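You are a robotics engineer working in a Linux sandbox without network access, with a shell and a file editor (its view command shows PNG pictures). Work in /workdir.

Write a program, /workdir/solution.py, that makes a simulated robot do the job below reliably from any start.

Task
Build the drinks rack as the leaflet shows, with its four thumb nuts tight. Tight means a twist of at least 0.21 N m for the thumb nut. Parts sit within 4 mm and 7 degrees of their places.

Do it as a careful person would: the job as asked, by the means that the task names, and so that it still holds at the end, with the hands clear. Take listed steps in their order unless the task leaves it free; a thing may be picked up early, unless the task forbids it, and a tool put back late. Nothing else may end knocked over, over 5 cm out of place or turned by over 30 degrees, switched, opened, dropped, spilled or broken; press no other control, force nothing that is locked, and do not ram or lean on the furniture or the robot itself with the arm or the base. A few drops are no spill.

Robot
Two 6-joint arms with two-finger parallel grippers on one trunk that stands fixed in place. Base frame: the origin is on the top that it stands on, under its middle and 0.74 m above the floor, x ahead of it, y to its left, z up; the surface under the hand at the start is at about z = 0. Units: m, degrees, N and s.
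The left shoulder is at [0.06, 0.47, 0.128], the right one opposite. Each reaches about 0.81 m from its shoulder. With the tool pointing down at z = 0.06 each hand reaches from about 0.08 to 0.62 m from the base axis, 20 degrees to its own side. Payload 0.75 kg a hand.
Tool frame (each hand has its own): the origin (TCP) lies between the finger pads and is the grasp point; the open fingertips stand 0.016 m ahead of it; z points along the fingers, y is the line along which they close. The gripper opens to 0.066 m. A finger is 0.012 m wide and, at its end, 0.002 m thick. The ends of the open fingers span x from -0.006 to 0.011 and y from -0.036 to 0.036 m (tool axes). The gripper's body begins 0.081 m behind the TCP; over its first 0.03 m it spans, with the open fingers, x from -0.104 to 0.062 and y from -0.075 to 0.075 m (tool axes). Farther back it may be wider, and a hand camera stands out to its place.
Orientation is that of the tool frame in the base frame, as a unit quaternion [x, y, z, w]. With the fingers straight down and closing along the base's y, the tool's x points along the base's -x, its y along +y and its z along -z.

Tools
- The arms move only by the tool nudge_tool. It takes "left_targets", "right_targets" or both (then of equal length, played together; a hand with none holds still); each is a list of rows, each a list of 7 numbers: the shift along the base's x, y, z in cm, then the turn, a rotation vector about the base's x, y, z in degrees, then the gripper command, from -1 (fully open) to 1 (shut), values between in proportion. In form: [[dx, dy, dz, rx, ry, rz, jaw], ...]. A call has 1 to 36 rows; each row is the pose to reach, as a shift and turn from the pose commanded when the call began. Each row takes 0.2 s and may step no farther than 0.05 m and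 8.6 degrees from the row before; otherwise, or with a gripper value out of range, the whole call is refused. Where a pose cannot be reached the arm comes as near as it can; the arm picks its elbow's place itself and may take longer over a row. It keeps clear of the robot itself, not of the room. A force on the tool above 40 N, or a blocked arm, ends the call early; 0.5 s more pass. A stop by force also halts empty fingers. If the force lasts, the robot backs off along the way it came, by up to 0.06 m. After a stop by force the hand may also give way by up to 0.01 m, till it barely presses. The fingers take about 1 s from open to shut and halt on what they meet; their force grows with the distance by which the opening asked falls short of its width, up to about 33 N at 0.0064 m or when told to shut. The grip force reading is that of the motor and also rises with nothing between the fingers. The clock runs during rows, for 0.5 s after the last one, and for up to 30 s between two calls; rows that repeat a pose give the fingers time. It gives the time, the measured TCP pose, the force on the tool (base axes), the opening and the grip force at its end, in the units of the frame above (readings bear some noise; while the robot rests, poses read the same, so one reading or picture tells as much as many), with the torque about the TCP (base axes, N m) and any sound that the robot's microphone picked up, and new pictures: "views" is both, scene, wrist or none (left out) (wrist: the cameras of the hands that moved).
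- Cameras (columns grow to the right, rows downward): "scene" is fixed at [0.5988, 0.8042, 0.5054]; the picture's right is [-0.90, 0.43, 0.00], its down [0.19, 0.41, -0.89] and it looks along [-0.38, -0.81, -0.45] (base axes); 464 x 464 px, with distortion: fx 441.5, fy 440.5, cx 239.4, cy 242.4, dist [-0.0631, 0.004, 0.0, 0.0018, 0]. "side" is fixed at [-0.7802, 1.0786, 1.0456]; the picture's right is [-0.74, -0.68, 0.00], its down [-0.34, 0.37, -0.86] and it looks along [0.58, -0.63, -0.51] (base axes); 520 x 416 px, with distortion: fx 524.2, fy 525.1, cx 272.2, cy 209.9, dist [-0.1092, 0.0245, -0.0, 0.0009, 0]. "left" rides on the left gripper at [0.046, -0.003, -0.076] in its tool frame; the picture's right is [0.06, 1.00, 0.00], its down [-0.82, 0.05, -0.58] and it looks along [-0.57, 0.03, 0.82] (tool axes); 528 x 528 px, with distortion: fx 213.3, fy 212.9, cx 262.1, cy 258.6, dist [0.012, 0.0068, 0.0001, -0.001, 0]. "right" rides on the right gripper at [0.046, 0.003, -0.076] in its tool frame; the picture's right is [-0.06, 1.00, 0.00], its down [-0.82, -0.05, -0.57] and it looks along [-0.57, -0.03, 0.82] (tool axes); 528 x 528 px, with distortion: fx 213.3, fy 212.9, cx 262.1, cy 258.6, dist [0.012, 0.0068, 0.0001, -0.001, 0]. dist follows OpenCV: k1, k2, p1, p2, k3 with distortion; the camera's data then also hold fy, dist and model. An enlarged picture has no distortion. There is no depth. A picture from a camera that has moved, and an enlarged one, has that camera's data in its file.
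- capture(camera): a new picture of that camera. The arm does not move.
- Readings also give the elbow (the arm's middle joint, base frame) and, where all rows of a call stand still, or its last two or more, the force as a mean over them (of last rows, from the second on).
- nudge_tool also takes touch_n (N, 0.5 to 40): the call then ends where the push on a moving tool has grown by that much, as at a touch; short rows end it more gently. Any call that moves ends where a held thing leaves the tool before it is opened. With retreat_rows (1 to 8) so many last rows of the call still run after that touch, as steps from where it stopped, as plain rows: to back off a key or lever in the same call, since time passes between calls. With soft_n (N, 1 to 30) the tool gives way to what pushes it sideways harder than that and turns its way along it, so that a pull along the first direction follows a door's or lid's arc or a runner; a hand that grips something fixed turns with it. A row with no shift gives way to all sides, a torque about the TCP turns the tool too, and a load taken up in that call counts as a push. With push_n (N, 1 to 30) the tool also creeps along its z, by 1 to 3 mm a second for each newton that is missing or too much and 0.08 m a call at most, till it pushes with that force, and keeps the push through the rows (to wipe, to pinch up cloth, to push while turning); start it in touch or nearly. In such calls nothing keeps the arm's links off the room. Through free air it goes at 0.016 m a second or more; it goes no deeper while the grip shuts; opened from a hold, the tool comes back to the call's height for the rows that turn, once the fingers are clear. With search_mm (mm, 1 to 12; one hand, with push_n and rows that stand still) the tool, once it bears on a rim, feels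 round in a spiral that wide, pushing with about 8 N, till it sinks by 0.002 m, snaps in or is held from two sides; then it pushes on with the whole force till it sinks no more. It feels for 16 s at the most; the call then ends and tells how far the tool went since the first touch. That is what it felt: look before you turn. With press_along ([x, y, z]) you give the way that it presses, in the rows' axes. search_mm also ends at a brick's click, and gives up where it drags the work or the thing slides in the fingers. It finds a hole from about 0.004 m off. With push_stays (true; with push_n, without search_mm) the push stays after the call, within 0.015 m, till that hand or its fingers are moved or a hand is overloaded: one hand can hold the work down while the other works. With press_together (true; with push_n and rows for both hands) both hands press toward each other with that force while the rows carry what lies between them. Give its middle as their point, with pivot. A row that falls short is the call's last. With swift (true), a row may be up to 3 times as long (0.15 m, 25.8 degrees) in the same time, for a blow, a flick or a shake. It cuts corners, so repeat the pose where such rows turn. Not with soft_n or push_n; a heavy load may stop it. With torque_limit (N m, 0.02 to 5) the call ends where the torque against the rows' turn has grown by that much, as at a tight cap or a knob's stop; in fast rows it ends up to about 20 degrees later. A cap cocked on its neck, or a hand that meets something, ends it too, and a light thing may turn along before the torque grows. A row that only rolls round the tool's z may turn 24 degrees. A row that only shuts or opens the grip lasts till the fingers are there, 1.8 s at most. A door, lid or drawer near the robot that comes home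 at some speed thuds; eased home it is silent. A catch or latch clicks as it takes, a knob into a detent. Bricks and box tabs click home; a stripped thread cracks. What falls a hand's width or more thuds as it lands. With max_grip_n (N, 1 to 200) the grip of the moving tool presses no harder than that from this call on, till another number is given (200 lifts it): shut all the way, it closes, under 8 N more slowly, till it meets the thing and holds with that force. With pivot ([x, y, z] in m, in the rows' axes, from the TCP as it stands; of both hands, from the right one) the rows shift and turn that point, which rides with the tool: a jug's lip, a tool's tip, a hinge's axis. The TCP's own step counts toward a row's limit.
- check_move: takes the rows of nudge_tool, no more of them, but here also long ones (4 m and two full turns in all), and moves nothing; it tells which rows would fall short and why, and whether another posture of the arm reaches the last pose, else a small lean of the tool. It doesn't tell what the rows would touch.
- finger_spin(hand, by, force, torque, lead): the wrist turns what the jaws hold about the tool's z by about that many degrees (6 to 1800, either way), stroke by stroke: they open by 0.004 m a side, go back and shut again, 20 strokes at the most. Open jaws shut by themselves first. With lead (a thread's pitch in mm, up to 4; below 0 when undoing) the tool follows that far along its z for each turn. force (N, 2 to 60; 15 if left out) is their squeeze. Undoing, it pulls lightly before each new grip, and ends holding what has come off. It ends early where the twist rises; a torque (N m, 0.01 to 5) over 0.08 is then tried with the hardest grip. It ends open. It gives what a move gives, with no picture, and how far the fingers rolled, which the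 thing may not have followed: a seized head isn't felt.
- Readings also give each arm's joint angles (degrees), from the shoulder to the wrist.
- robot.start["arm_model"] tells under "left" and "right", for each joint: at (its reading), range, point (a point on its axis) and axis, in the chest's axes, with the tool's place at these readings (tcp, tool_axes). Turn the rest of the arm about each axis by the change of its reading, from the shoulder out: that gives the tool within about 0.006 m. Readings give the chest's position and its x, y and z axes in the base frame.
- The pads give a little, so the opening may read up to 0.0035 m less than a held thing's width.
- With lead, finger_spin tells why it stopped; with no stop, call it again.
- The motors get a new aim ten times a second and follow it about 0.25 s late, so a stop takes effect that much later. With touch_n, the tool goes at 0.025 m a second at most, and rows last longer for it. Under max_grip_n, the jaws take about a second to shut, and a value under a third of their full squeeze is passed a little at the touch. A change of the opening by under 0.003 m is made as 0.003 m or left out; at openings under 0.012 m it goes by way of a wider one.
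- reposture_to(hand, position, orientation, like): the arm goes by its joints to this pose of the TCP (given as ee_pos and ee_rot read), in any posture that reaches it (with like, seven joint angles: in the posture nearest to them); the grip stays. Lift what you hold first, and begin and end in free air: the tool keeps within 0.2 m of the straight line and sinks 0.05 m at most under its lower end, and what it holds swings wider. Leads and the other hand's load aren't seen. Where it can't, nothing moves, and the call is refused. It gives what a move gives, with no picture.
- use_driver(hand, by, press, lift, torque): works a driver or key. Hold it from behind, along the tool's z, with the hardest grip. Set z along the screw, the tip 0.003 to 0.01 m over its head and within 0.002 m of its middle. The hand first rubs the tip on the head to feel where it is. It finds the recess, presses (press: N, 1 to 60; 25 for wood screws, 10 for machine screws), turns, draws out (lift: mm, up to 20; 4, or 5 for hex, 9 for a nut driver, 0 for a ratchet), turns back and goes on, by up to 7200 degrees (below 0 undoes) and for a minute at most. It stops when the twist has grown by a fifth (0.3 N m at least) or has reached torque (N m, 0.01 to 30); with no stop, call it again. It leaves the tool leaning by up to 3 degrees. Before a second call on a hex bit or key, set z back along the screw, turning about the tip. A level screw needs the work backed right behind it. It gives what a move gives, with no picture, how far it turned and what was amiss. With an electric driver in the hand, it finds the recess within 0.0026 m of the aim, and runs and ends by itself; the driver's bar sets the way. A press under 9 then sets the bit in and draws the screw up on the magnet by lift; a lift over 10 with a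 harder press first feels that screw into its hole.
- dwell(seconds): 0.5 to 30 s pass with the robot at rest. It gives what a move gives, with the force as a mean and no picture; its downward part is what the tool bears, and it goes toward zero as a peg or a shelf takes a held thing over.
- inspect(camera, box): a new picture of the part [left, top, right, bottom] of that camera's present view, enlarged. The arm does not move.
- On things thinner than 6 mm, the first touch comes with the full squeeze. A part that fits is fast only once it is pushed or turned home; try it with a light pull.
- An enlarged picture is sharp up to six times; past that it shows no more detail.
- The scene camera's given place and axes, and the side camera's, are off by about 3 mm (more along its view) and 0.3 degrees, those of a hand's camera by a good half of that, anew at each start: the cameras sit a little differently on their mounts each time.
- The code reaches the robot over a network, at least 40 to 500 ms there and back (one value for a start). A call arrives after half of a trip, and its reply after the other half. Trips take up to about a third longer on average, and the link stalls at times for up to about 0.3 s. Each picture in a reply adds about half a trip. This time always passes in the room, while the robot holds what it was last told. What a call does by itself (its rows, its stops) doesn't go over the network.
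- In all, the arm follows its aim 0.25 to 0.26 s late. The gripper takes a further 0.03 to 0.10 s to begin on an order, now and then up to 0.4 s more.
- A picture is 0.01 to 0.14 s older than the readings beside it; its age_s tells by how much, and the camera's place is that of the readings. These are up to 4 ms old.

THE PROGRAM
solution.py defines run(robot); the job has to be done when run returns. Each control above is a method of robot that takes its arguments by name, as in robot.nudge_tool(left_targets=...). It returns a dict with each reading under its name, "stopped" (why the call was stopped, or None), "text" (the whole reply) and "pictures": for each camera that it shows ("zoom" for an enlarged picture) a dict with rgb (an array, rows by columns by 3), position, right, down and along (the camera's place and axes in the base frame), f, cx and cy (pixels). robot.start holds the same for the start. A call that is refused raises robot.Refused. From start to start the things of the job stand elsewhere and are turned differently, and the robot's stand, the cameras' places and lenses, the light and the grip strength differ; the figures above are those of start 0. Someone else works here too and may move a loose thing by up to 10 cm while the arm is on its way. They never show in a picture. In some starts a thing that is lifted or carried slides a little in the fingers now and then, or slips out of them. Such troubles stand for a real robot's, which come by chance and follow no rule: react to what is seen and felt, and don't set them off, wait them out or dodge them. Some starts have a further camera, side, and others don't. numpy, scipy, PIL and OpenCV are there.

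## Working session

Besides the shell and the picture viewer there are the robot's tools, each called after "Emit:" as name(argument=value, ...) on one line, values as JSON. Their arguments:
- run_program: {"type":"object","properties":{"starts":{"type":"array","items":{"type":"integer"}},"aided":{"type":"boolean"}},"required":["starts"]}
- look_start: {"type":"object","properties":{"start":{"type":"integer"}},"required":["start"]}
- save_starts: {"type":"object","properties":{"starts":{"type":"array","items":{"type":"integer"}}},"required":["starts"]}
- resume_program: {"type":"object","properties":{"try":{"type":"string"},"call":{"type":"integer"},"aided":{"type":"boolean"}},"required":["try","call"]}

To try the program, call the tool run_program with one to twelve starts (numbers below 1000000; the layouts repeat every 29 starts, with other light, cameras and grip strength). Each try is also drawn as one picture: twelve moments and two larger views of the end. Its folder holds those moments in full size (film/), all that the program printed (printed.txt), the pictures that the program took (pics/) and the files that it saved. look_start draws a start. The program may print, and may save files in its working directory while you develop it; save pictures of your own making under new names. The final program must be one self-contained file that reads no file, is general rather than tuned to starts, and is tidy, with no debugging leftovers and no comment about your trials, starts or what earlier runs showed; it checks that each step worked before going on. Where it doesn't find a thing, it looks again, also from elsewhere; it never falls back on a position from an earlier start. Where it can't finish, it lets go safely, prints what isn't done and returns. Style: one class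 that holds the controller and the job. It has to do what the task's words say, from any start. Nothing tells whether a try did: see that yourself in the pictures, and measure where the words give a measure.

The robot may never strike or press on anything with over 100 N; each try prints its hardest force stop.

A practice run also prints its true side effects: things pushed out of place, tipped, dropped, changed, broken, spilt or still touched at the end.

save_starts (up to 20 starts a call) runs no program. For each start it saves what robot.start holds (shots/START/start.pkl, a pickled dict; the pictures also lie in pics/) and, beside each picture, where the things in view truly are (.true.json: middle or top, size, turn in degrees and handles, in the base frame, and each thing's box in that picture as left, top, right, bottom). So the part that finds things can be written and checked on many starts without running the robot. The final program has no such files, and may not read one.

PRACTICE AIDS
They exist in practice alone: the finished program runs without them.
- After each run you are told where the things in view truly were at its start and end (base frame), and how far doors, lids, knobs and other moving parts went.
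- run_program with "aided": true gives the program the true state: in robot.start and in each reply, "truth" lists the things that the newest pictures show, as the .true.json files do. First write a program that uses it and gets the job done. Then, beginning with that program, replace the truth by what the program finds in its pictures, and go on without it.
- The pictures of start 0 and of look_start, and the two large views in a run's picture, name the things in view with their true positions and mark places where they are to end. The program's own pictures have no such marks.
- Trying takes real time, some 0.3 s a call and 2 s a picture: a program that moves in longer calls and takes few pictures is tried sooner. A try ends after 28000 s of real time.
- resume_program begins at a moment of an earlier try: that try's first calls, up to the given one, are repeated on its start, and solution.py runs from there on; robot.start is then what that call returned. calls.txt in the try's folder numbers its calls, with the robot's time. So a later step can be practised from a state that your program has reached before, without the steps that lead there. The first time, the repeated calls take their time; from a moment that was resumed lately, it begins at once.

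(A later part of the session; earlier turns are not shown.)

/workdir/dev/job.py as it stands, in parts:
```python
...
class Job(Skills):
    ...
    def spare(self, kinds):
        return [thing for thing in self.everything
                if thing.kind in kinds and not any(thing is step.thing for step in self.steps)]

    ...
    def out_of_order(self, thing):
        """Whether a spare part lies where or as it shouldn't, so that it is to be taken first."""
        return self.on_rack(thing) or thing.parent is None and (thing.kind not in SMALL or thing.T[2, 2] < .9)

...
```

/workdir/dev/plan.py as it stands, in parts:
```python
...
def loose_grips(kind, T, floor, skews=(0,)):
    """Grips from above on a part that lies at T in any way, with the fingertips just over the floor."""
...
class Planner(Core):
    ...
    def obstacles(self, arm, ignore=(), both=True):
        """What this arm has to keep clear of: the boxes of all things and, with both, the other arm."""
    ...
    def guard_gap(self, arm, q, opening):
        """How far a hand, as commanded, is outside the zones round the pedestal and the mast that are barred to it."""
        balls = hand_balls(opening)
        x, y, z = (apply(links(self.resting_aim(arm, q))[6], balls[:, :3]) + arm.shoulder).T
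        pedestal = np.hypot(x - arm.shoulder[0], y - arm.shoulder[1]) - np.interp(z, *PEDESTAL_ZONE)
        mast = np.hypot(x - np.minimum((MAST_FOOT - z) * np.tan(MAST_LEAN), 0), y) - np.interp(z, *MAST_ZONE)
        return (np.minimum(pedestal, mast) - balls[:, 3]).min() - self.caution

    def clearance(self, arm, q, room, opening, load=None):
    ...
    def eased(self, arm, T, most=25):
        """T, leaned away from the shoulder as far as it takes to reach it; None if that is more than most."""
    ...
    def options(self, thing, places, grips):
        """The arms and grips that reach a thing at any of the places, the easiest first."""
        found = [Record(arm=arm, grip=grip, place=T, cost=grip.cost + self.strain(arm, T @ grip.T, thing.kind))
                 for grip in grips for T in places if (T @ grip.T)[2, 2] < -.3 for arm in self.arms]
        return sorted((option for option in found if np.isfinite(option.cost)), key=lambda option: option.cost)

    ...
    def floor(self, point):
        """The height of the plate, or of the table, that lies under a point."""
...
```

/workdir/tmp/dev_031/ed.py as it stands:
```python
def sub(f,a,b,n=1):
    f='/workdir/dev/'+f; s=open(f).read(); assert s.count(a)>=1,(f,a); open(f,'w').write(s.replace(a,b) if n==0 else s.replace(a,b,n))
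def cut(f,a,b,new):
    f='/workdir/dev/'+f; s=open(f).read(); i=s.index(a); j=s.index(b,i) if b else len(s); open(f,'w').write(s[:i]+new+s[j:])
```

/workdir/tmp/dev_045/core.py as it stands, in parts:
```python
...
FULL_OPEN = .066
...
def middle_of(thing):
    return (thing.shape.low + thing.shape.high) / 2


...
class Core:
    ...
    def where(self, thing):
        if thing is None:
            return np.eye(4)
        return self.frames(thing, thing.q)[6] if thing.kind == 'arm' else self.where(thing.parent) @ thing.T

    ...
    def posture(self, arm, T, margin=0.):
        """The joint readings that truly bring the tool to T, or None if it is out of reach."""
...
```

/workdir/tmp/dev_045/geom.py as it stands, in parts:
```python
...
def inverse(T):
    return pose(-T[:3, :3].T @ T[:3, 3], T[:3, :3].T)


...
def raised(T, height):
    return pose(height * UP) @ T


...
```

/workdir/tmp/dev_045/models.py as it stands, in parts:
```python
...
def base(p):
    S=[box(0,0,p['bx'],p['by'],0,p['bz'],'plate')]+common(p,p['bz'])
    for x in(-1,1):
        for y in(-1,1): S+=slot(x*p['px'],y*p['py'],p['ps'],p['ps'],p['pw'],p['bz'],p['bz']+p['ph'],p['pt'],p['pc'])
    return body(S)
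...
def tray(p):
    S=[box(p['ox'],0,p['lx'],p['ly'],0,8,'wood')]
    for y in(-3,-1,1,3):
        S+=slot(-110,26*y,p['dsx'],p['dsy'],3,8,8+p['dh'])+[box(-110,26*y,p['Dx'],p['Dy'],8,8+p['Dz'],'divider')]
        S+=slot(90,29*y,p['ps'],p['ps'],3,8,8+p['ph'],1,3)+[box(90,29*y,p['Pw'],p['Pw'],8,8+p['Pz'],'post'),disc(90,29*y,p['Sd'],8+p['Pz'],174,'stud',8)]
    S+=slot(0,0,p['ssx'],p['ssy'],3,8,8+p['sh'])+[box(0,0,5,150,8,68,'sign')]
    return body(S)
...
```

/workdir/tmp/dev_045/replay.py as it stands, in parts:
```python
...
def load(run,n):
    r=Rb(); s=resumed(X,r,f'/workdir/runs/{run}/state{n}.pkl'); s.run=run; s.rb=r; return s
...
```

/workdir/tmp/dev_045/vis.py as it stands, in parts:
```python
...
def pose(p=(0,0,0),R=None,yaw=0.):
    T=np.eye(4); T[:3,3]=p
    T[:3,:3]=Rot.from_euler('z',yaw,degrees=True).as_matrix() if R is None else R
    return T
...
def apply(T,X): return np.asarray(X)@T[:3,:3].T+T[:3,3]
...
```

```bash
cd /workdir; sed -n 331,600p dev/skills.py; cat dev/job.py
```

```text
    def take(self, arm, thing, grip):
        """Closes the fingers on a thing, which may be in the other hand. Gives the tool's pose."""
        arm.opening, arm.grip = FULL_OPEN, grip
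        self.travel(arm, self.approach(arm, thing, grip))
        if thing.parent is self.other(arm):
            self.measure(self.photograph(arm, self.corners(thing), .03), thing, least=.7)
            T, arm.opening = self.where(thing) @ grip.T, min(grip.width + .018, FULL_OPEN)
        else:
            self.locate(arm, thing)
            T = self.where(thing) @ grip.T
            arm.opening = self.fits(arm, T, grip, self.obstacles(arm, [thing], both=False)) or grip.width + .01
        self.glide(arm, T @ pose((0, 0, -.028)))
        if thing.parent is None:
            self.locate(arm, thing)
            T = self.where(thing) @ grip.T
        self.line_up(arm, T @ pose((0, 0, -.006)), -T[:3, 2], PAD, within=1.2 * MM, turned=1.5 * DEG)
        self.glide(arm, T, free=False)
        self.set_fingers(arm, 0)
        self.log('  gripped', arm.width, arm.squeeze, self.miss(arm, T, PAD) * U)
        if not self.holds(arm):
            raise RuntimeError(f'the fingers missed the {thing.kind}')
        off = untwist(inverse(self.where(arm)) @ T, PAD) * [1, 0, 1, 0, 1, 0]
        self.believe(thing, twist(off, PAD) @ inverse(grip.T), GRIPPED, arm, pose(PAD))
        return T

    def pick(self, arm, thing, grip):
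        parent = thing.parent
        T = self.take(arm, thing, grip)
        thing.origin = parent, inverse(self.where(parent)) @ T @ inverse(grip.T)
        self.glide(arm, raised(T, DEPTH[thing.kind]), .006, free=False)
        self.glide(arm, raised(T, DEPTH[thing.kind] + .025), .012, free=False)
        if thing.kind not in ('divider', 'sign'):
            self.gauge(arm, thing)

    def hand_over(self, thing, plan):
        """Passes a held thing to the other hand, which takes it by its usual grip."""
        giver, taker = plan.take.arm, plan.put.arm
        self.travel(giver, self.posture(giver, plan.meeting @ plan.take.grip.T))
        self.gauge(giver, thing)
        if self.watch(taker, thing):
            view = self.photograph(taker, self.corners(thing), .03)
            self.gauge(giver, thing, view)
            believed = thing.T
            if thing.kind in ('sign', 'post', 'nut') and self.orient(view, thing):
                thing.origin = thing.origin[0], thing.origin[1] @ inverse(believed) @ thing.T
                raise RuntimeError(f'the {thing.kind} is the other way round')
        self.take(taker, thing, plan.put.grip)
        thing.origin = thing.errand.parent, thing.errand.slot
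        self.let_go(giver)
        self.park(giver)

    def let_go(self, arm):
        self.set_fingers(arm, max(arm.opening, arm.width + .013))
        self.glide(arm, self.where(arm) @ pose((0, 0, -.03)), free=False)
        self.glide(arm, self.where(arm) @ pose((0, 0, -.035)), .015, free=False)

    def end_on(self, arm, hover):
        """A way that brings the deck lengthwise over the posts, where a fall would leave it face up; or None."""
        along = self.base.T[:3, 1]
        offset = along @ (self.where(arm) - hover)[:3, 3]
        path = self.line(arm, pose(np.sign(offset) * .35 * along) @ hover, hover, .045) if abs(offset) > .2 else None
        room, load = self.obstacles(arm), self.load(arm)
        if path is None or any(self.clearance(arm, q, room, arm.width, load) < .006 for q in path):
            return None
        corners = self.route(arm, path[0])
        self.log('END ON', corners is not None)
        return corners and corners + path[1:]

    def put(self, arm, thing, parent, slot):
        """Sets a held thing into its slot on parent, or down on the table, and lets go of it."""
        depth, eye, drift = DEPTH[thing.kind], arm, np.zeros(3)
        near = None if parent is None else self.surroundings(parent, slot)
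        fine = (.4 * MM, .2 * DEG) if thing is self.deck else (.7 * MM, 1 * DEG)

        def tool(height):
            return pose(drift + height * UP) @ self.where(parent) @ slot @ inverse(thing.T)

        def miss():
            return self.miss(arm, tool(0), thing.T[:3, 3])

        def short():
            feet = np.c_[CORNERS, [FLOOR] * 4] * MM if thing is self.deck else np.zeros((1, 3))
            return max(self.miss(arm, tool(0), point)[2] for point in apply(thing.T, feet))

        hover = self.eased(arm, tool(depth + .028))
        if hover is None:
            raise RuntimeError('a place is out of reach')
        corners = self.end_on(arm, hover) if thing is self.deck and parent is not None else None
        self.travel(arm, self.posture(arm, hover), corners)
        for attempt in range(8 if thing.kind == 'nut' else 5):
            if eye is arm and parent is not None and (thing.kind in FACES or attempt == 2):
                if self.watch(self.other(arm), thing, near):
                    eye = self.other(arm)
            if attempt in (2, 4) and parent is not None:
                self.loosen(self.base, doubts(2, 0, 0, .5))
                self.track(self.photograph(eye), parent)
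            self.take_aim(eye, arm, thing, parent, near)
            if eye is not arm:
                self.glide(arm, tool(depth + .018))
                self.take_aim(eye, arm, thing, parent, near)
            if parent is not None:
                self.line_up(arm, tool(depth + .004), UP, thing.T[:3, 3], *fine)
            for push in (None, -5 * UP):
                self.glide(arm, tool(max(depth - .007, 0)), .004, free=False, push=push)
                self.log('  entered', miss() * U, self.reply[arm.name + '_ft_force'])
                if miss()[2] < depth - .003:
                    self.glide(arm, tool(0), .005, push=-4 * UP)
                    self.log('  seated', miss() * U, self.reply[arm.name + '_ft_force'])
                    break
            self.take_aim(eye, arm, thing, parent, near)
            self.log('  short', miss() * U)
            tipped = thing.kind == 'nut' and parent is not None and np.linalg.norm(miss()[3:5]) > 5 * DEG
            if short() < (.009 if thing is self.deck else .003) and not tipped:
                break
            if thing.kind == 'nut':
                drift = spin(2, attempt * 144 * DEG)[0] * (1.5 if attempt < 5 else .7) * MM
            else:
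                drift = np.clip(drift + miss()[:3], -1.5 * MM, 1.5 * MM) * [1, 1, 0] * (attempt % 2 == 0)
            self.glide(arm, raised(self.where(arm), .03) if tipped else tool(depth + .028), free=False)
            if tipped:
                raise RuntimeError('the nut has tipped in the fingers')
        else:
            raise RuntimeError(f'the {thing.kind} does not go in')
        self.believe(thing, slot, SEATED, parent)
        self.let_go(arm)
        self.confirm(thing, None if eye is arm and thing.kind in FACES else eye)

    @staticmethod
    def sits(thing, slot):
        off = untwist(inverse(slot) @ thing.T, middle_of(thing))
        return (max(np.hypot(*off[:2]), off[2]) < 3.2 * MM
                and np.linalg.norm(off[3:5] if thing.kind == 'nut' else off[3:]) < 6 * DEG)

    def confirm(self, thing, eye=None):
        """Makes sure that a thing sits where it is believed to; looks from elsewhere before it says otherwise."""
        parent, slot, seen = thing.parent, thing.T, None
        nearest = self.nearest_arm(self.where(thing)[:3, 3])
        for attempt, eye in list(enumerate((eye, nearest, self.other(nearest))))[eye is None:]:
            self.believe(thing, slot, SEATED, parent)
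            if attempt:
                self.park(self.other(eye))
                if not self.watch(eye, thing):
                    continue
            view = self.photograph(eye, self.corners(thing), .03)
            if parent is not None:
                self.track(view, parent)
            if self.measure(view, thing, [raised(slot, .005)] * (thing.kind in FACES)):
                seen = thing.T
                self.log('check', thing)
                self.log('  placed', untwist(inverse(slot) @ thing.T, middle_of(thing)) * U)
                if parent is None or self.sits(thing, slot):
                    return
        if seen is None:
            self.lose(thing, fallen=True)
        else:
            self.believe(thing, seen, SEATED, parent)
        raise RuntimeError(f'the {thing.kind} does not sit in its place')

    # ------------------------------------------------------------ nuts

    def roll(self, arm, angle, step=6 * DEG, **options):
        """Turns the wrist until it reads angle, nodding so that a gripped nut stays in place. False if stopped."""
        aim, nod = arm.rest if arm.aim is None else arm.aim, OFF_AXIS / HAND * (arm.opening == 0)
        arm.rest = np.r_[arm.rest[:5], angle]
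        angles = np.linspace(arm.q[5], angle, int(abs(angle - arm.q[5]) / step) + 2)[1:]
        return self.play(arm, [np.r_[aim[:4], aim[4] + nod * (np.cos(aim[5]) - np.cos(a)), a] for a in angles], **options)

    def wrist_torque(self, arm):
        return -self.where(arm)[:3, 2] @ self.reply[arm.name + '_ft_torque']

    def grip_nut(self, arm, nut):
        """Takes hold of a nut on its stud, with the wrist turned back. False if it didn't show there."""
        def tool(height):
            foot = self.where(nut)[:3, 3] + max(NUT_SEAT + 2 * MM - nut.T[2, 3], 0) * UP
            axes = pointing(np.arctan2(*(foot - arm.shoulder)[1::-1]), 0) @ spin(2, -SWEEP / 2)
            return pose(foot + (height + .0125) * UP - axes @ (OFF_AXIS, 0, PAD[2]), axes)

        def miss():
            return self.miss(arm, tool(0), PAD)[:3]

        arm.opening = NUT_SPAN
        if np.linalg.norm(miss()) > .03:
            self.travel(arm, self.posture(arm, self.eased(arm, tool(.04))))
            self.glide(arm, tool(.015))
        else:
            if miss()[2] < -2 * MM:
                self.glide(arm, raised(self.where(arm), .015), free=False)
            self.roll(arm, -SWEEP / 2, 16 * DEG)
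        self.loosen(self.base, doubts(.8, 0, 0, .2))
        self.loosen(nut, doubts(.3, .4, .5, 0))
        if not self.measure(self.photograph(arm, self.corners(nut), .02), nut, least=.45):
            self.let_go(arm)
            self.confirm(nut, arm)
            return False
        if np.hypot(*miss()[:2]) > 1.5 * MM or not -2.5 * MM < miss()[2] < (2.5 + 1.5 * (nut.T[2, 3] > NUT_SEAT + MM)) * MM:
            self.line_up(arm, tool(0), UP, PAD, 1.2 * MM, 2 * DEG, 1.8 * MM)
        self.set_fingers(arm, 0)
        if nut.T[2, 3] > NUT_SEAT + 4.5 * MM:
            self.glide(arm, raised(self.where(arm), -1.5 * MM), push=-4 * UP)
        self.log('  SCREW height', round(nut.T[2, 3] * 1000 - FLOOR, 2), 'miss', self.miss(arm, tool(0), PAD) * U, arm.width, arm.squeeze)
        return True

    def wrench(self, arm, nut):
        """One stroke on a gripped nut; gives the highest twist that it bore.

        Near the deck the wrist goes in small steps, as its torque is only read well at rest."""
        slack = (nut.T[2, 3] - NUT_SEAT - .6 * MM) / PITCH * 2 * np.pi
        start, width, twists = arm.q[5], arm.width, [0]
        while arm.q[5] < SWEEP / 2 - 5 * DEG and self.holds(arm) and arm.width > width - MM:
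            free = min(start + slack, SWEEP / 2)
            if len(twists) > 1 and twists[-1] < .07 and free > arm.q[5] + 20 * DEG:
                if not self.roll(arm, free, torque_limit=.1):
                    slack = 0
                    continue
                arm.idle.append(self.wrist_torque(arm))
            else:
                self.roll(arm, arm.q[5] + (12 if twists[-1] < .07 else 6 if twists[-1] < .18 else 4) * DEG)
            twists.append(self.wrist_torque(arm) - np.median(arm.idle))
            if twists[-1] > TIGHT - .05:
                self.take_readings(self.robot.dwell(seconds=.5))
                twists[-1] = (twists[-1] + self.wrist_torque(arm) - np.median(arm.idle)) / 2
            self.log('    twist', round((arm.q[5] - start) / DEG), round(twists[-1], 3), arm.width, np.round(self.reply[arm.name + '_ft_force'], 0), round(np.median(arm.idle), 3))
            if twists[-1] > TIGHT or max(twists[:-2], default=0) > max(.18, *twists[-2:]):
                break
        nut.T = raised(nut.T, -PITCH * (arm.q[5] - start) / (2 * np.pi))
        self.set_fingers(arm, NUT_SPAN)
        return max(twists)

    def tighten(self, arm, nut):
        """Runs a nut down its stud and pulls it tight: to the aim, or several times as hard as the fingers can."""
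        surplus = 0
        for _ in range(18):
            if self.grip_nut(arm, nut):
                most = self.wrench(arm, nut)
                surplus += max(most - ASKED, 0)
                if (most > TIGHT or surplus > .15) and nut.T[2, 3] < NUT_SEAT + 1.5 * MM:
                    self.let_go(arm)
                    return
        raise RuntimeError('a nut does not get tight')
from skills import *


class Job(Skills):
    def __init__(self, robot):
        self.wake_up(robot)
        self.furnish()
        self.troubles = (RuntimeError, robot.Refused)
        self.base, self.deck, self.tray, self.leaflet = map(self.new_thing, ('base', 'deck', 'tray', 'leaflet'))
        for kind, places in (('divider', TRAY_DIVIDERS), ('post', TRAY_POSTS), ('sign', [(0, 0)])):
            for at in places:
                self.new_thing(kind, pose(np.r_[at, 8] * MM), doubts(.5, .1, .3, .5), self.tray)
        for kind in TAG_COLOURS + ('nut',) * 4:
            self.new_thing(kind)
        self.deck_home = None
        self.write_steps()

    # ------------------------------------------------------------ the job

    def write_steps(self):
        base, deck = self.base, self.deck
        steps = ([(kind, base, (*at, FLOOR)) for kind, at in zip(TAG_COLOURS[:3], TAG_SLOTS)]
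                 + [('divider', base, (*at, FLOOR)) for at in DIVIDER_SLOTS]
                 + [('post', base, (*at, FLOOR)) for at in CORNERS]
                 + [('check', base, (0, 0, 0)), ('deck', base, (0, 0, 153))]
                 + [('nut', deck, (*at, FLOOR + 6)) for at in CORNERS]
                 + [('sign', deck, (*SIGN_SLOT, FLOOR))]
                 + [('divider', deck, (*at, FLOOR)) for at in DIVIDER_SLOTS]
                 + [(kind, deck, (*at, FLOOR)) for kind, at in zip(TAG_COLOURS[3:], TAG_SLOTS)]
                 + [('check', deck, (0, 0, 0))])
        self.steps = [Record(kind=kind, parent=parent, slot=pose(np.array(at) * MM), thing=None, done=False, tries=0)
                      for kind, parent, at in steps]

    def goals(self, step):
        turns = TURNS.get(step.kind, 2)
        return [self.where(step.parent) @ step.slot @ pose(axes=spin(2, 2 * np.pi * k / turns)) for k in range(turns)]

    def spare(self, kinds):
        return [thing for thing in self.everything
                if thing.kind in kinds and not any(thing is step.thing for step in self.steps)]

    def carry(self, thing, plan, parent):
        """Takes a thing to the planned place on parent, or on the table."""
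        self.log('PLAN', thing.kind, plan.take.arm.name, plan.put.arm.name, 'tilt', plan.take.grip.tilt, round(plan.take.grip.width, 3), round(plan.cost, 1), parent is None, self.where(thing)[:3, 3] * 1000, plan.place[:3, 3] * 1000)
        thing.errand = Record(arm=plan.put.arm, parent=parent, slot=inverse(self.where(parent)) @ plan.place)
        try:
            self.park(self.other(plan.take.arm))
            self.pick(plan.take.arm, thing, plan.take.grip)
            if plan.put.arm is not plan.take.arm:
                self.hand_over(thing, plan)
            self.put(plan.put.arm, thing, parent, thing.errand.slot)
        except self.troubles:
            plan.put.grip.cost += .7
            raise

    def find(self, things):
        """Makes sure that it is known where the things are, and which way up."""
        self.survey(things)
        for thing in things:
            if thing.fallen:
                self.examine(thing)

    def bring_forward(self):
        """Takes the small parts that the rack is going to hide to the table's front."""
        for thing in self.spare(SMALL):
            self.find([thing])
            x, y, _ = (inverse(self.base.T) @ self.where(thing))[:3, 3]
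            if x > .05 and abs(y) < .2:
                plan = self.plan(thing, list(islice(self.halts(thing), 72)))
                if plan is not None:
                    self.carry(thing, plan, None)

    def fetch(self, step):
        """Takes a spare part to the step's place, or to a halt on its way there."""
        spare = self.spare([step.kind])
        self.find([step.parent] + spare)
        slots = [inverse(self.where(step.parent)) @ goal for goal in self.goals(step)]
        for thing in spare:
            if thing.parent is step.parent and any(self.sits(thing, slot) for slot in slots):
                thing.errand.slot = next(slot for slot in slots if self.sits(thing, slot))
                self.confirm(thing)
                step.thing = thing
                return
        spare = [thing for thing in spare if self.out_of_order(thing)] or spare
        plans = [(self.plan(thing, self.goals(step)), thing) for thing in spare]
        plans = [(plan, thing) for plan, thing in plans if plan is not None]
        if not plans:
            self.move_aside(spare[self.random.integers(len(spare))])
            return
        plan, thing = min(plans, key=lambda entry: entry[0].cost)
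        self.carry(thing, plan, None if plan.halt else step.parent)
        if not plan.halt:
            step.thing = thing

    def on_rack(self, thing):
        """Whether a spare part lies on the rack, where it is in the way."""
        return (np.abs((inverse(self.base.T) @ self.where(thing))[:2, 3]) < self.base.shape.high[:2]).all()

    def out_of_order(self, thing):
        """Whether a spare part lies where or as it shouldn't, so that it is to be taken first."""
        return self.on_rack(thing) or thing.parent is None and (thing.kind not in SMALL or thing.T[2, 2] < .9)

    def clear_rack(self):
        """Takes the deck, if it has fallen among the lower parts, by way of the posts back to where it lay."""
        deck = self.deck
        self.find([deck])
        if deck.parent is None and self.on_rack(deck):
            seats = self.goals(next(step for step in self.steps if step.kind == 'deck'))
            for goals, parent in ((seats, self.base), ([self.deck_home], None)):
                plan = self.plan(deck, goals)
                if plan is not None:
                    self.carry(deck, plan, None if plan.halt else parent)
        elif self.deck_home is None:
            self.deck_home = deck.T

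    def check(self, parent):
        """Looks over the parts that stand on a plate, and takes up the step of any that has left its place again."""
        for step in self.steps:
            if step.parent is parent and step.done and step.kind not in ('check', 'deck', 'nut'):
                thing = step.thing
                self.believe(thing, thing.errand.slot, SEATED, parent)
                near = [arm for arm in self.arms if self.seen(arm, self.where(arm), thing) > .4
                        and np.linalg.norm((self.camera(arm) - self.where(thing))[:3, 3]) < .3]
                step.thing, step.done = None, False
                self.confirm(thing, near[0] if near else None)
                step.thing, step.done = thing, True

    def carry_out(self, step):
        if step.kind == 'check':
            self.clear_rack()
            if step.parent is self.deck or self.deck.parent is None:
                self.check(step.parent)
            step.done = True
            return
        if step.kind == 'post':
            self.bring_forward()
        if step.thing is None or step.thing.T is None:
            step.thing = None
            self.fetch(step)
        if step.thing is not None:
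            if step.kind == 'nut':
                self.tighten(step.thing.errand.arm, step.thing)
            step.done = True

    def recover(self):
        """After a mishap: puts back what a hand holds, draws the hands back and doubts where the plates are."""
        for arm in self.arms:
            thing = self.held(arm)
            try:
                if thing is not None:
                    self.put(arm, thing, *thing.origin)
            except self.troubles as trouble:
                self.log('TROUBLE in recovery', trouble)
                if thing.parent is arm:
                    self.lose(thing, fallen=True)
            try:
                if self.clearance(arm, arm.q, self.obstacles(arm), arm.width) < .02 or arm.opening < .01:
                    self.let_go(arm)
            except self.troubles as trouble:
                self.log('TROUBLE in recovery', trouble)
                arm.lost = True
        for thing in (self.base, self.tray):
            if thing.T is not None:
                self.loosen(thing, doubts(2, 0, 0, 1))
        for step in self.steps:
            if step.kind == 'check' and self.deck.fallen:
                step.done = False

    def build(self):
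        """Goes through the leaflet's steps in order, trying each again until it has worked."""
        surveyed = False
        while (step := next((step for step in self.steps if not step.done), None)) and step.tries < 14:
            step.tries += 1
            try:
                if not surveyed:
                    surveyed = True
                    self.survey(self.everything, thorough=True)
                self.carry_out(step)
            except self.troubles as trouble:
                self.log('TROUBLE', trouble)
                print(f'Trying again: {trouble}.')
                self.recover()
            if step.done:
                self.caution = 0
                self.log('step')
        for arm in self.arms:
            try:
                self.park(arm)
            except self.troubles as trouble:
                print(f'The {arm.name} hand stays where it is: {trouble}.')
        left = [f'{step.kind} on the {step.parent.kind}' for step in self.steps if not step.done]
        print('Not done: ' + ', '.join(left) + '.' if left else 'The rack is built.')
```

```bash
cd /workdir; cat /tmp/cases.py; cat /tmp/chaos.py; cat /tmp/common.py; cat dev/replay.py dev/devlog.py dev/build.py dev/tr.sh; ls runs/046_start4 | grep state | tr '\n' ' '
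```

```text
import sys; sys.path.insert(0,'/workdir/dev')
from replay import *
import time
def lying(p,z):
    z=unit(np.array([z[0],z[1],0.])); x=UP; return pose(np.array(p)*MM,np.c_[x,np.cross(z,x),z])
def case(n):
    if n==100:
        s=load('044_start100',73); th=[t for t in s.everything if t.kind=='blue'][0]; s.believe(th,lying((485.56,-174.15,5.8),(.78,.62)),doubts(1,1,1,1))
    if n==104:
        s=load('044_start104',1220); th=[t for t in s.everything if t.kind=='yellow'][0]; s.believe(th,lying((265.12,115.52,5.8),(-.94,.35)),doubts(1,1,1,1))
    if n==105:
        s=load('044_start105',122); th=[t for t in s.everything if t.kind=='blue'][0]
    step=next(st for st in s.steps if st.kind==th.kind)
    return s,th,step

class C(X):
    """Lets go of chosen parts on their way, to practise the recoveries."""
    doom=(); now=None
    def travel(s,arm,q,corners=None):
        th=s.held(arm)
        if th is not None and s.now in s.doom and q is not None:
            s.doom=[d for d in s.doom if d!=s.now]
            way=corners or s.route(arm,q); path=[arm.q]
            for c in way: path+=s.between(path[-1],c,.028)
            f=s.dice.uniform(0,1)**1.5; k=int(f*len(path))
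            if k: s.follow(arm,path[1:k+1])
            at=s.where(th)[:3,3]; s.say('DROPPING',th.kind,round(f,2),at*1000)
            try: s.set_fingers(arm,arm.width+.012)
            finally:
                s.robot.dwell(seconds=1); s.peek(at*[1,1,.3],f'drop{s.robot.calls}',90); s.save()
        super().travel(arm,q,corners)
    def upto(s,n,most=8,only=None):
        while (k:=next((k for k,st in enumerate(s.steps[:n]) if not st.done),None)) is not None:
            st=s.steps[k]; s.now=k; st.tries+=1
            if st.tries>most:
                s.say('FAILED STEP',k,st.kind); s.save()
                for o in s.steps:
                    if o.kind==st.kind and o.parent is st.parent: o.done=True
                continue
            try: s.carry_out(st)
            except s.troubles as e: s.say('TROUBLE',e); s.recover()
            if st.done: s.caution=0; s.say('STEP DONE',k,st.kind,st.tries); s.save()
def chaos(robot,doom,n):
    s=C(Spy(robot)); s.doom=doom; s.dice=np.random.default_rng(int(abs(robot.start['left_ee_pos'][0]*1e4+robot.start['right_ee_pos'][1]*1e6)))
    try:
        try: s.survey(s.everything,thorough=True)
        except s.troubles as e: s.say('TROUBLE',e); s.recover()
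        s.upto(n)
    except Exception: s.say(traceback.format_exc()); s.save()
def upto(s,n):
    while (st:=next((st for st in s.steps[:n] if not st.done),None)) and st.tries<8:
        st.tries+=1
        try: s.carry_out(st)
        except s.troubles as e: s.say('TROUBLE',e); s.recover()
    s.say('RESULT',st is None); s.save(); return st is None
def release(s,arm,at,half):
    try: s.set_fingers(arm,arm.width+.012)
    except RuntimeError as t: s.say('TROUBLE',t)
    s.robot.dwell(seconds=1); s.peek(at,f'drop{s.robot.calls}',half); s.recover(); s.save()
def drop_near(s,st,off):
    st.done=False; st.thing=None
    p,th=min([(p,t) for t in s.spare([st.kind]) for p in [s.plan(t,s.goals(st))] if p is not None],key=lambda e:e[0].cost)
    if p.halt: s.carry(th,p,None); p=s.plan(th,s.goals(st))
    arm=p.take.arm; s.park(s.other(arm)); th.errand=Record(arm=arm,parent=st.parent,slot=inverse(s.where(st.parent))@p.place); s.pick(arm,th,p.take.grip)
    s.travel(arm,s.posture(arm,s.eased(arm,pose(off)@p.place@p.take.grip.T))); s.say('DROPPING',th.kind,off); release(s,arm,(.33,.0,.1),150)
def flip_drop(s,th,place):
    here=s.where(th); kind=th.kind
    os_=[o for o in s.options(th,[here],s.grips[kind]) if o.grip.tilt>=20 and o.grip.width<.03 and s.fits(o.arm,here@o.grip.T,o.grip,s.obstacles(o.arm,[th],both=False))]
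    o=max(os_,key=lambda o:o.grip.tilt-o.cost); arm=o.arm; s.park(s.other(arm)); th.errand=Record(arm=arm,parent=None,slot=here)
    s.pick(arm,th,o.grip); room=s.obstacles(arm); best=[]
    for yaw,yaw2,z,flip in product(range(0,360,20),range(0,360,30),(.04,.06,.09,.12,.16),(140,125,110,95,80)):
        P=pose((*place,z),spin(2,yaw*DEG)@spin(0,flip*DEG)@spin(2,yaw2*DEG)); q=s.posture(arm,P@o.grip.T,3*DEG)
        if q is not None and s.clearance(arm,q,room,.06,s.load(arm))>.015: best.append((z*30+awkwardness(q)*.2-flip/10,(z,flip),q))
    best.sort(key=lambda b:b[0]); s.say('DROPPING',kind,best[0][1]); s.travel(arm,best[0][2]); release(s,arm,(*place,0),70)
"""Offline helpers: a restored state with saved pictures."""
import os; os.environ['OMP_NUM_THREADS']='1'
from devlog import *
import json,sys
class Rb:
    Refused=KeyError; start={}
    def inspect(s,camera,box): return dict(pictures=dict(zoom=s.pic))
    def check_move(s,**k): return dict(text='')
class X(Log,Job):
    save_fits=False
    def say(s,*a): print(*a)
def load(run,n):
    r=Rb(); s=resumed(X,r,f'/workdir/runs/{run}/state{n}.pkl'); s.run=run; s.rb=r; return s
def shot(s,arm,n):
    D=f'/workdir/runs/{s.run}/'; calls=[int(l.split()[0]) for l in open(D+'calls.txt') if l.split()[-1]=='inspect']
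    b=D+'pics/'+sorted((f[:-5] for f in os.listdir(D+'pics') if f.endswith('zoom.json')),key=lambda f:int(f.split('_')[0]))[calls.index(n)-len(calls)]
    p=json.load(open(b+'.json')); p['rgb']=np.array(Image.open(b+'.png').convert('RGB')); s.rb.pic=p
    return s.photograph(arm)
"""Development logging mix-in."""
from job import *
import pickle,time,os
from PIL import Image
np.set_printoptions(precision=2,suppress=True,linewidth=200)
U=np.array([1000]*3+[1/DEG]*3)
def draw(view,*edges):
    im=(255*(view.rgb/255.)**.7).astype(np.uint8).copy()
    for e in edges:
        for k,u in enumerate(getattr(e,'at',e.pixels)):
            ok=hasattr(e,'found') and e.found[k]
            cv2.circle(im,tuple(np.round(u*16).astype(int).tolist()),14,(0,255,0) if ok else (255,0,0),-1,cv2.LINE_AA,4)
    return im
class Log:
    out=None; npic=0; save_fits=True
    def say(s,*a):
        if s.out is None: s.out=open('out.txt','w',buffering=1)
        print(f"{s.reply['time_s']:6.1f} #{getattr(s.robot,'calls',0)}",*a,file=s.out)
    def log(s,what,*a):
        if what=='picture': a[0].rgb=a[1]['rgb']
        elif what=='measure':
            view,thing,fit=a
            if not hasattr(view,'n'): s.npic+=1; view.n=s.npic; view.edges=[]
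            view.edges.append(fit.edge)
            if fit.count>=12:
                s.say(f'  pic{view.n}',view.arm.name,thing.kind,f'score {fit.score:.2f} n {fit.count} surprise {fit.surprise:.1f}',fit.step*U,'' if fit.good else 'REJECT')
            if s.save_fits: Image.fromarray(draw(view,*view.edges)).save(f'fit{view.n:03d}.jpg',quality=88)
        elif what=='reply':
            arm,r=a
            extra=[l for l in r['text'].split('\n') if l and not l.startswith(('time_s','left_','right_','chest','left joints','right joints','stopped in','head pan')) and 'joints allow' not in l]
            if r['stopped'] or extra: s.say('  REPLY',arm.name,r['stopped'],extra)
            th=s.held(arm) if hasattr(s,'held') else None
            if th is not None and getattr(s,'spying',0):
                tr=[t for t in s.robot.r.inspect(camera=arm.name,box=[100,20,428,348]).get('truth',[]) if th.kind in t['name']]; s.robot.calls+=1
                T=s.where(arm); c=apply(s.where(th),(th.shape.low+th.shape.high)/2)
                if tr:
                    t=min(tr,key=lambda t:np.linalg.norm(np.array(t['centre'])-c)); s.say('     true in hand',apply(inverse(T),t['centre'])*1000,'tilt',t['tilt'],'w',arm.width,'z',round(t['centre'][2]*1000))
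        elif what=='check':
            th=a[0]; T=s.where(th); c=apply(T,(th.shape.low+th.shape.high)/2)
            tr=[t for t in getattr(s.robot,'truth',[]) if th.kind in t['name']]
            if tr:
                t=min(tr,key=lambda t:np.linalg.norm(np.array(t['centre'])-c))
                s.say('  TRUTH',th.kind,'est-true',(c-t['centre'])*1000,'yaw',round((np.degrees(np.arctan2(T[1,0],T[0,0]))-t['yaw']+45)%90-45,1),'tilt',round(np.degrees(np.arccos(min(1,T[2,2]))),1),t.get('tilt'))
        elif what=='step': s.save()
        elif what=='trail':
            arm,q,d=a
            if getattr(s,'verbose',0): s.say('  trail',arm.name,untwist(links(arm.q)[6]@inverse(links(q)[6]),links(q)[6][:3,3])*U,d,arm.trail[:,1]/DEG)
        else: s.say(what,*a)

class Spy:
    """Passes calls on to the robot and keeps the newest truth."""
    def __init__(s,robot): s.r=robot; s.start=robot.start; s.Refused=robot.Refused; s.truth=robot.start.get('truth',[]); s.calls=0
    def __getattr__(s,name):
        f=getattr(s.r,name)
        def call(**k):
            r=f(**k); s.calls+=1
            if name=='inspect' and 'truth' in r: s.truth=r['truth']
            return r
        return call
def _save(s):
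    n=s.robot.calls+getattr(s,'offset',0); s.say('SAVED',n)
    pickle.dump({k:v for k,v in vars(s).items() if k not in('robot','out','grips','troubles')}|{'reply':{k:v for k,v in s.reply.items() if k!='pictures'}},open(f'state{n}.pkl','wb'))
def _load(s,path):
    vars(s).update(pickle.load(open(path,'rb'))); vars(s).setdefault('caution',0); vars(s).setdefault('deck_home',None); s.offset=int(path.split('state')[-1][:-4])
    if len(s.steps)==20:
        s.steps.insert(9,Record(kind='check',parent=s.base,slot=np.eye(4),thing=None,done=s.steps[9].done)); s.steps.append(Record(kind='check',parent=s.deck,slot=np.eye(4),thing=None,done=False))
    for st in s.steps: vars(st).setdefault('tries',0)
    for a in s.arms: vars(a).setdefault('casts',[])
    for t in s.everything:
        t.shape=SHAPES[t.kind]; vars(t).setdefault('errand',None); vars(t).setdefault('fallen',False)
        if t.last is not None and t.last.ndim==1: t.last=pose(t.last)
Log.save=_save; Log.restore=_load
def resumed(cls,robot,path):
    s=cls.__new__(cls); s.robot=Spy(robot); s.restore(path); s.troubles=(RuntimeError,robot.Refused); s.grips={k:grips_for(k) for k in DEPTH}
    return s
def _peek(s,point,name,half=22):
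    p=s.robot.start['pictures'].get('scene') or s.robot.capture(camera='scene')['pictures']['scene']
    u=apply(inverse(s.camera_pose(p)),point); u=u[:2]/u[2]; u=u*(1-.063*(u@u))*p['f']+[p['cx'],p['cy']]
    x,y=np.clip(u,half,463-half).astype(int).tolist()
    Image.fromarray(s.robot.inspect(camera='scene',box=[x-half,y-half,x+half,y+half])['pictures']['zoom']['rgb']).save(name+'.png')
Log.peek=_peek
"""build.py final|debug [tail-file] : joins the modules into /workdir/solution.py"""
import sys,re,os
D='/workdir/dev/'; mode=sys.argv[1]; out=os.environ.get('OUT','/workdir/solution.py')
tops,bodies=[],[]
for m in 'geom shapes sight core plan search skills job'.split():
    s=open(D+m+'.py').read(); s=re.sub(r'^from (geom|shapes|sight|core|plan|search|skills) import \*\n','',s,flags=re.M)
    s=re.sub(r'^U = .*\n','',s,flags=re.M)
    k=re.search(r'^class \w+(\(\w+\))?:\n',s,flags=re.M)
    tops.append((s[:k.start()] if k else s).strip('\n'))
    if k: bodies.append(s[k.end():].strip('\n'))
init=re.match(r'(.*?)\n\n(?=    # ---)',bodies[-1],flags=re.S); bodies[-1]=bodies[-1][init.end():]; bodies.insert(0,init.group(1))
head=open(D+'head.txt').read()
text=head+'\n\n\n'.join(t for t in tops if t)+'\n\n\nclass RackBuilder:\n    """Keeps a picture of the table and of its own errors, and builds the rack step by step."""\n\n'+'\n\n'.join(bodies)+'\n'
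if mode=='final':
    text=text.replace("    def log(self, *a):\n        pass\n\n","")
    text=re.sub(r'^ *self\.log\(.*\n','',text,flags=re.M)
    text=re.sub(r'^.*# LOG\n','',text,flags=re.M)
    text+='\n\ndef run(robot):\n    RackBuilder(robot).build()\n'
else:
    text="import os; os.environ['OMP_NUM_THREADS']=os.environ['OPENBLAS_NUM_THREADS']='1'\n"+text+open(D+'devlog.py').read().replace('from job import *','import traceback')+'\nclass X(Log,RackBuilder): pass\ncv2.setNumThreads(1)\n'
    text+=open(sys.argv[2]).read() if len(sys.argv)>2 else '''def run(robot):
    s=X(Spy(robot))
    try: s.build()
    except Exception: s.say(traceback.format_exc()); s.save()
'''
open(out,'w').write(text)
#!/bin/bash
for d in "$@"; do echo "== $d"; grep -E "DROPPING|TROUBLE|FAILED|PINCH|pinched|Error|GONE|ASTRAY|STEP DONE.* [2-9]$|STEP DONE.* 1[0-9]$" $d/out.txt | cut -c1-130 | awk '{k=$0; sub(/^ *[0-9.]+ #[0-9]+ /,"",k); if(k==p){c++}else{if(c)print "      x" c+1; print; c=0}; p=k} END{if(c)print "      x" c+1}' | grep -v "slipped out" ; done
state133.pkl state169.pkl state186.pkl state193.pkl state207.pkl state225.pkl state240.pkl state428.pkl state464.pkl state479.pkl state491.pkl state63.pkl 
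```

```bash
cd /workdir; dev/tr.sh runs/046* | cut -c1-170 | head -150
```

```text
== runs/046_start1
 104.2 #57 DROPPING green 0.74 [339.65  47.36  62.6 ]
 338.4 #167 STEP DONE 0 green 3
 402.0 #207 DROPPING purple 0.02 [ 238.45 -122.26   33.12]
 469.8 #245 STEP DONE 2 purple 2
 495.6 #256 DROPPING divider 0.75 [415.87 -85.3   97.52]
 562.3 #299 STEP DONE 3 divider 2
 588.8 #311 DROPPING divider 0.25 [ 332.46 -317.54   86.45]
 610.0 #321 TROUBLE the divider is out of reach
      x7
 610.0 #321 FAILED STEP 4 divider
 639.2 #334 DROPPING red 0.81 [177.75  -1.39  63.99]
 781.9 #401 STEP DONE 5 post 2
 854.3 #447 DROPPING post 0.52 [ 450.26 -276.52   68.46]
 916.6 #487 STEP DONE 7 post 2
== runs/046_start12
  98.8 #59 DROPPING green 0.64 [256.95  67.91  56.12]
 282.1 #151 STEP DONE 0 green 3
 345.3 #196 DROPPING purple 0.53 [269.45   4.39  66.87]
 485.5 #284 STEP DONE 2 purple 3
 516.3 #296 DROPPING divider 0.88 [390.13 -23.52  82.61]
 575.0 #339 STEP DONE 3 divider 2
 600.0 #351 DROPPING divider 0.56 [ 370.07 -210.15   88.73]
 657.3 #393 STEP DONE 4 divider 2
 680.1 #405 DROPPING post 0.01 [ 493.54 -313.24   60.66]
 716.0 #420 TROUBLE the post is not where it was
 795.8 #468 STEP DONE 5 post 3
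 857.2 #514 DROPPING post 0.2 [ 478.28 -366.5    76.72]
 968.0 #578 STEP DONE 7 post 2
== runs/046_start4
  97.2 #60 DROPPING green 0.57 [331.98 199.94  91.91]
 244.8 #133 STEP DONE 0 green 2
 314.3 #183 DROPPING purple 0.29 [247.85 -23.3   58.08]
 332.6 #193 TROUBLE the purple is out of reach
      x7
 332.6 #193 FAILED STEP 2 purple
 366.7 #204 DROPPING divider 0.08 [ 295.46 -411.94   77.66]
 416.9 #225 TROUBLE the divider is out of reach
      x7
 416.9 #225 FAILED STEP 3 divider
 442.3 #237 DROPPING post 0.11 [ 516.34 -298.98   84.62]
 499.5 #263 TROUBLE the post is the other way round
      x2
 628.1 #323 TROUBLE the arm was stopped on its way
 694.6 #360 TROUBLE the hand was stopped on its way
 810.2 #428 STEP DONE 5 post 6
 819.5 #431 TROUBLE the post is not where it was
 871.5 #464 STEP DONE 6 post 2
 890.0 #476 DROPPING post 0.61 [ 452.87 -246.83   68.53]
 925.6 #491 TROUBLE the post is out of reach
      x7
 925.6 #491 FAILED STEP 7 post
== runs/046_start8
 109.7 #61 DROPPING green 0.63 [321.59 218.74  93.81]
 135.1 #72 PINCH green left -20 0.047 7.6 [0.18 0.02 0.01]
 148.3 #79   pinched 0.0 [1.08 2.2  0.45 0.09 0.18 0.13]
 148.3 #79 TROUBLE the fingers missed the green
 153.2 #82 PINCH green left 20 0.047 5.7 [ 0.15 -0.01  0.01]
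 161.8 #85 TROUBLE the green is not where it was
 187.8 #95 TROUBLE the green is out of reach
      x5
 187.8 #95 FAILED STEP 0 green
 269.3 #144 DROPPING purple 0.07 [243.17 -38.31  34.04]
 327.3 #181 STEP DONE 2 purple 2
 351.6 #192 DROPPING divider 0.72 [ 432.07 -109.09  100.1 ]
 419.4 #239 STEP DONE 3 divider 2
 445.9 #252 DROPPING divider 0.32 [ 333.68 -295.91  114.7 ]
 490.7 #269 TROUBLE the divider is not where it seemed to be
 527.1 #283 TROUBLE the divider is out of reach
      x6
 527.1 #283 FAILED STEP 4 divider
 561.1 #302 DROPPING nut 0.73 [292.9   60.46  81.66]
 701.9 #364 STEP DONE 5 post 2
 769.1 #409 DROPPING post 0.74 [ 447.94 -229.37   72.75]
 866.9 #470 STEP DONE 7 post 2
```

```bash
cd /workdir; cat > /tmp/why.py <<'E'
import sys; sys.path.insert(0,'/workdir/dev')
from replay import *
import time
def why(run,n,kind):
    s=load(run,n)
    for th in s.spare([kind]):
        if th.T is None or not s.out_of_order(th): continue
        here=s.where(th); mid=apply(here,middle_of(th))
        print(run,n,kind,'mid',mid*1000,'axes z',here[2,:3],'in base',apply(inverse(s.base.T),mid)*1000,'tray',apply(inverse(s.tray.T),mid)*1000,'floor',s.floor(mid))
        print('  axes in base',(inverse(s.base.T)@here)[:3,:3].T)
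        rooms={a.name:s.obstacles(a,[th],both=False) for a in s.arms}
        gr=loose_grips(kind,here,s.floor(mid),(0,))
        ops=s.options(th,[here],gr)
        print('  grips',len(gr),'options',len(ops))
        res=[]
        for o in ops:
            T=here@o.grip.T; r=Record(**vars(rooms[o.arm.name])|dict(guarded=False))
            P=[s.eased(o.arm,p) for p in (T,raised(T,.04),T@pose((0,0,-.03)))]
            if any(p is None for p in P): continue
            op=min(o.grip.width+.01,FULL_OPEN)
            res.append(([round(1000*s.clearance(o.arm,s.posture(o.arm,p),r,op),1) for p in P],round(1000*s.guard_gap(o.arm,s.posture(o.arm,P[0]),op),1),o.arm.name,o.grip.tilt,round(o.grip.width,3),round(o.cost,1)))
        res.sort(key=lambda r:-min(r[0]))
        for r in res[:6]: print('    ',r)
if __name__=='__main__':
    why('046_start4',193,'purple'); why('046_start8',95,'green'); why('046_start1',321,'divider'); why('046_start4',225,'divider'); why('046_start8',283,'divider'); why('046_start4',491,'post')
E
python3 /tmp/why.py
```

```text
046_start4 193 purple mid [261.29 -22.89   5.92] axes z [ 1.    0.03 -0.07] in base [-93.43  -7.93   5.97] tray [-138.57  317.32    5.91] floor 0
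  axes in base [[ 0.07  0.02  1.  ]
 [-0.08 -1.    0.03]
 [ 0.99 -0.08 -0.07]]
  grips 84 options 127
     ([np.float64(-0.0), np.float64(13.9), np.float64(12.0)], np.float64(190.8), 'left', 0, np.float64(0.036), np.float64(0.1))
     ([np.float64(-0.0), np.float64(13.9), np.float64(12.0)], np.float64(181.2), 'right', 0, np.float64(0.036), np.float64(0.1))
     ([np.float64(-0.0), np.float64(13.3), np.float64(11.8)], np.float64(126.7), 'right', 0, np.float64(0.036), np.float64(0.3))
     ([np.float64(-0.0), np.float64(13.3), np.float64(11.8)], np.float64(138.3), 'left', 0, np.float64(0.036), np.float64(0.3))
     ([np.float64(-0.0), np.float64(22.4), np.float64(19.7)], np.float64(182.1), 'left', 0, np.float64(0.036), np.float64(0.4))
     ([np.float64(-0.0), np.float64(22.4), np.float64(19.7)], np.float64(172.5), 'right', 0, np.float64(0.036), np.float64(0.4))
046_start8 95 green mid [364.31 160.88   5.39] axes z [-1.    0.05  0.  ] in base [ -6.08 178.32   5.43] tray [-51.28 502.82   5.4 ] floor 0
  axes in base [[-0.05 -0.   -1.  ]
 [-0.99 -0.1   0.05]
 [-0.1   1.    0.  ]]
  grips 84 options 84
     ([np.float64(-0.6), np.float64(13.3), np.float64(10.7)], np.float64(264.8), 'left', 0, np.float64(0.036), np.float64(0.0))
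     ([np.float64(-0.6), np.float64(19.6), np.float64(16.9)], np.float64(258.1), 'left', 0, np.float64(0.036), np.float64(0.3))
     ([np.float64(-0.6), np.float64(12.9), np.float64(10.6)], np.float64(264.2), 'left', 0, np.float64(0.036), np.float64(0.5))
     ([np.float64(-0.6), np.float64(19.1), np.float64(16.8)], np.float64(257.5), 'left', 0, np.float64(0.036), np.float64(0.8))
     ([np.float64(-0.6), np.float64(13.8), np.float64(21.2)], np.float64(217.9), 'left', 20, np.float64(0.036), np.float64(0.9))
     ([np.float64(-0.6), np.float64(19.4), np.float64(27.2)], np.float64(212.3), 'left', 20, np.float64(0.036), np.float64(1.2))
046_start1 321 divider mid [ 313.4  -338.04   19.54] axes z [-0.01 -0.92  0.4 ] in base [ -48.26 -320.63   19.54] tray [-92.99   4.38  19.53] floor 0.008017950625532257
  axes in base [[ 1.    0.01 -0.01]
 [-0.01  0.4  -0.92]
 [-0.    0.92  0.4 ]]
  grips 42 options 15
     ([np.float64(-4.1), np.float64(7.7), np.float64(-2.8)], np.float64(145.4), 'right', 20, np.float64(0.05), np.float64(0.6))
     ([np.float64(-4.1), np.float64(7.6), np.float64(-2.9)], np.float64(123.4), 'right', 20, np.float64(0.05), np.float64(0.9))
     ([np.float64(-4.3), np.float64(7.6), np.float64(-2.7)], np.float64(76.3), 'right', -20, np.float64(0.05), np.float64(2.1))
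     ([np.float64(-4.3), np.float64(7.6), np.float64(-2.7)], np.float64(96.0), 'right', -20, np.float64(0.05), np.float64(2.3))
     ([np.float64(-4.3), np.float64(7.6), np.float64(-2.8)], np.float64(57.3), 'right', -20, np.float64(0.05), np.float64(2.6))
     ([np.float64(-4.7), np.float64(8.0), np.float64(-2.9)], np.float64(121.6), 'right', 0, np.float64(0.05), np.float64(0.2))
046_start4 225 divider mid [ 269.6  -391.26   18.18] axes z [-0.2  -0.9   0.39] in base [ -82.05 -376.33   18.11] tray [-127.13  -51.41   18.18] floor 0.008003838023476085
  axes in base [[-0.97 -0.1  -0.2 ]
 [ 0.23 -0.38 -0.9 ]
 [ 0.01 -0.92  0.39]]
  grips 42 options 42
     ([np.float64(-4.3), np.float64(-3.5), np.float64(0.2)], np.float64(104.4), 'right', 20, np.float64(0.05), np.float64(0.5))
     ([np.float64(-4.3), np.float64(-3.0), np.float64(0.2)], np.float64(82.9), 'right', 20, np.float64(0.05), np.float64(0.8))
     ([np.float64(-4.3), np.float64(-3.2), np.float64(1.5)], np.float64(126.1), 'right', 20, np.float64(0.05), np.float64(0.8))
     ([np.float64(-4.3), np.float64(-3.3), np.float64(2.7)], np.float64(4.2), 'right', 20, np.float64(0.05), np.float64(1.1))
     ([np.float64(-4.3), np.float64(-3.4), np.float64(7.4)], np.float64(-8.1), 'right', 20, np.float64(0.05), np.float64(1.3))
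     ([np.float64(-4.3), np.float64(-3.0), np.float64(0.6)], np.float64(19.1), 'right', 20, np.float64(0.05), np.float64(1.4))
046_start8 283 divider mid [ 331.78 -285.72   19.4 ] axes z [-0.01 -0.92  0.39] in base [ -36.51 -269.06   19.34] tray [-81.7   55.94  19.37] floor 0.008029922140055398
  axes in base [[ 1.    0.01 -0.01]
 [-0.01  0.39 -0.92]
 [-0.    0.92  0.39]]
  grips 42 options 14
     ([np.float64(-4.1), np.float64(-2.9), np.float64(-3.6)], np.float64(169.4), 'right', 20, np.float64(0.05), np.float64(0.6))
     ([np.float64(-4.1), np.float64(-3.0), np.float64(-3.0)], np.float64(148.6), 'right', 20, np.float64(0.05), np.float64(0.9))
     ([np.float64(-4.3), np.float64(0.2), np.float64(2.9)], np.float64(166.9), 'right', 0, np.float64(0.05), np.float64(0.5))
     ([np.float64(-4.5), np.float64(-1.9), np.float64(-2.8)], np.float64(146.1), 'right', 0, np.float64(0.05), np.float64(0.2))
     ([np.float64(-4.5), np.float64(-1.9), np.float64(-2.7)], np.float64(125.6), 'right', 0, np.float64(0.05), np.float64(0.5))
     ([np.float64(-5.3), np.float64(-3.2), np.float64(-3.5)], np.float64(164.0), 'right', 35, np.float64(0.05), np.float64(1.8))
046_start4 491 post mid [ 489.15 -198.04    9.57] axes z [1.   0.05 0.01] in base [ 135.27 -180.71    9.62] tray [ 90.27 144.35   9.6 ] floor 0
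  axes in base [[-0.02  0.05  1.  ]
 [ 0.19 -0.98  0.05]
 [ 0.98  0.2   0.01]]
  grips 42 options 30
     ([np.float64(-0.2), np.float64(24.8), np.float64(22.7)], np.float64(357.1), 'right', 0, np.float64(0.02), np.float64(0.0))
     ([np.float64(-0.2), np.float64(25.0), np.float64(22.8)], np.float64(333.7), 'right', 0, np.float64(0.02), np.float64(0.6))
     ([np.float64(-0.2), np.float64(13.6), np.float64(8.0)], np.float64(296.7), 'right', 0, np.float64(0.02), np.float64(0.9))
     ([np.float64(-0.2), np.float64(28.0), np.float64(23.2)], np.float64(371.7), 'right', 0, np.float64(0.02), np.float64(0.9))
     ([np.float64(-0.2), np.float64(25.4), np.float64(20.6)], np.float64(258.1), 'right', 20, np.float64(0.02), np.float64(1.0))
     ([np.float64(-0.2), np.float64(28.1), np.float64(27.1)], np.float64(299.5), 'right', 20, np.float64(0.02), np.float64(1.3))
```

```bash
cd /workdir; cp -r dev tmp/dev_046; python3 - <<'E'
import sys; sys.path.insert(0,'dev')
from ed import *
print(open('dev/ed.py').read())
E
```

```text
def sub(f,a,b,n=1):
    f=__import__('os').path.join('/workdir/dev',f); s=open(f).read(); assert s.count(a)>=1,(f,a); open(f,'w').write(s.replace(a,b) if n==0 else s.replace(a,b,n))
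def cut(f,a,b,new):
    f=__import__('os').path.join('/workdir/dev',f); s=open(f).read(); i=s.index(a); j=s.index(b,i) if b else len(s); open(f,'w').write(s[:i]+new+s[j:])
```

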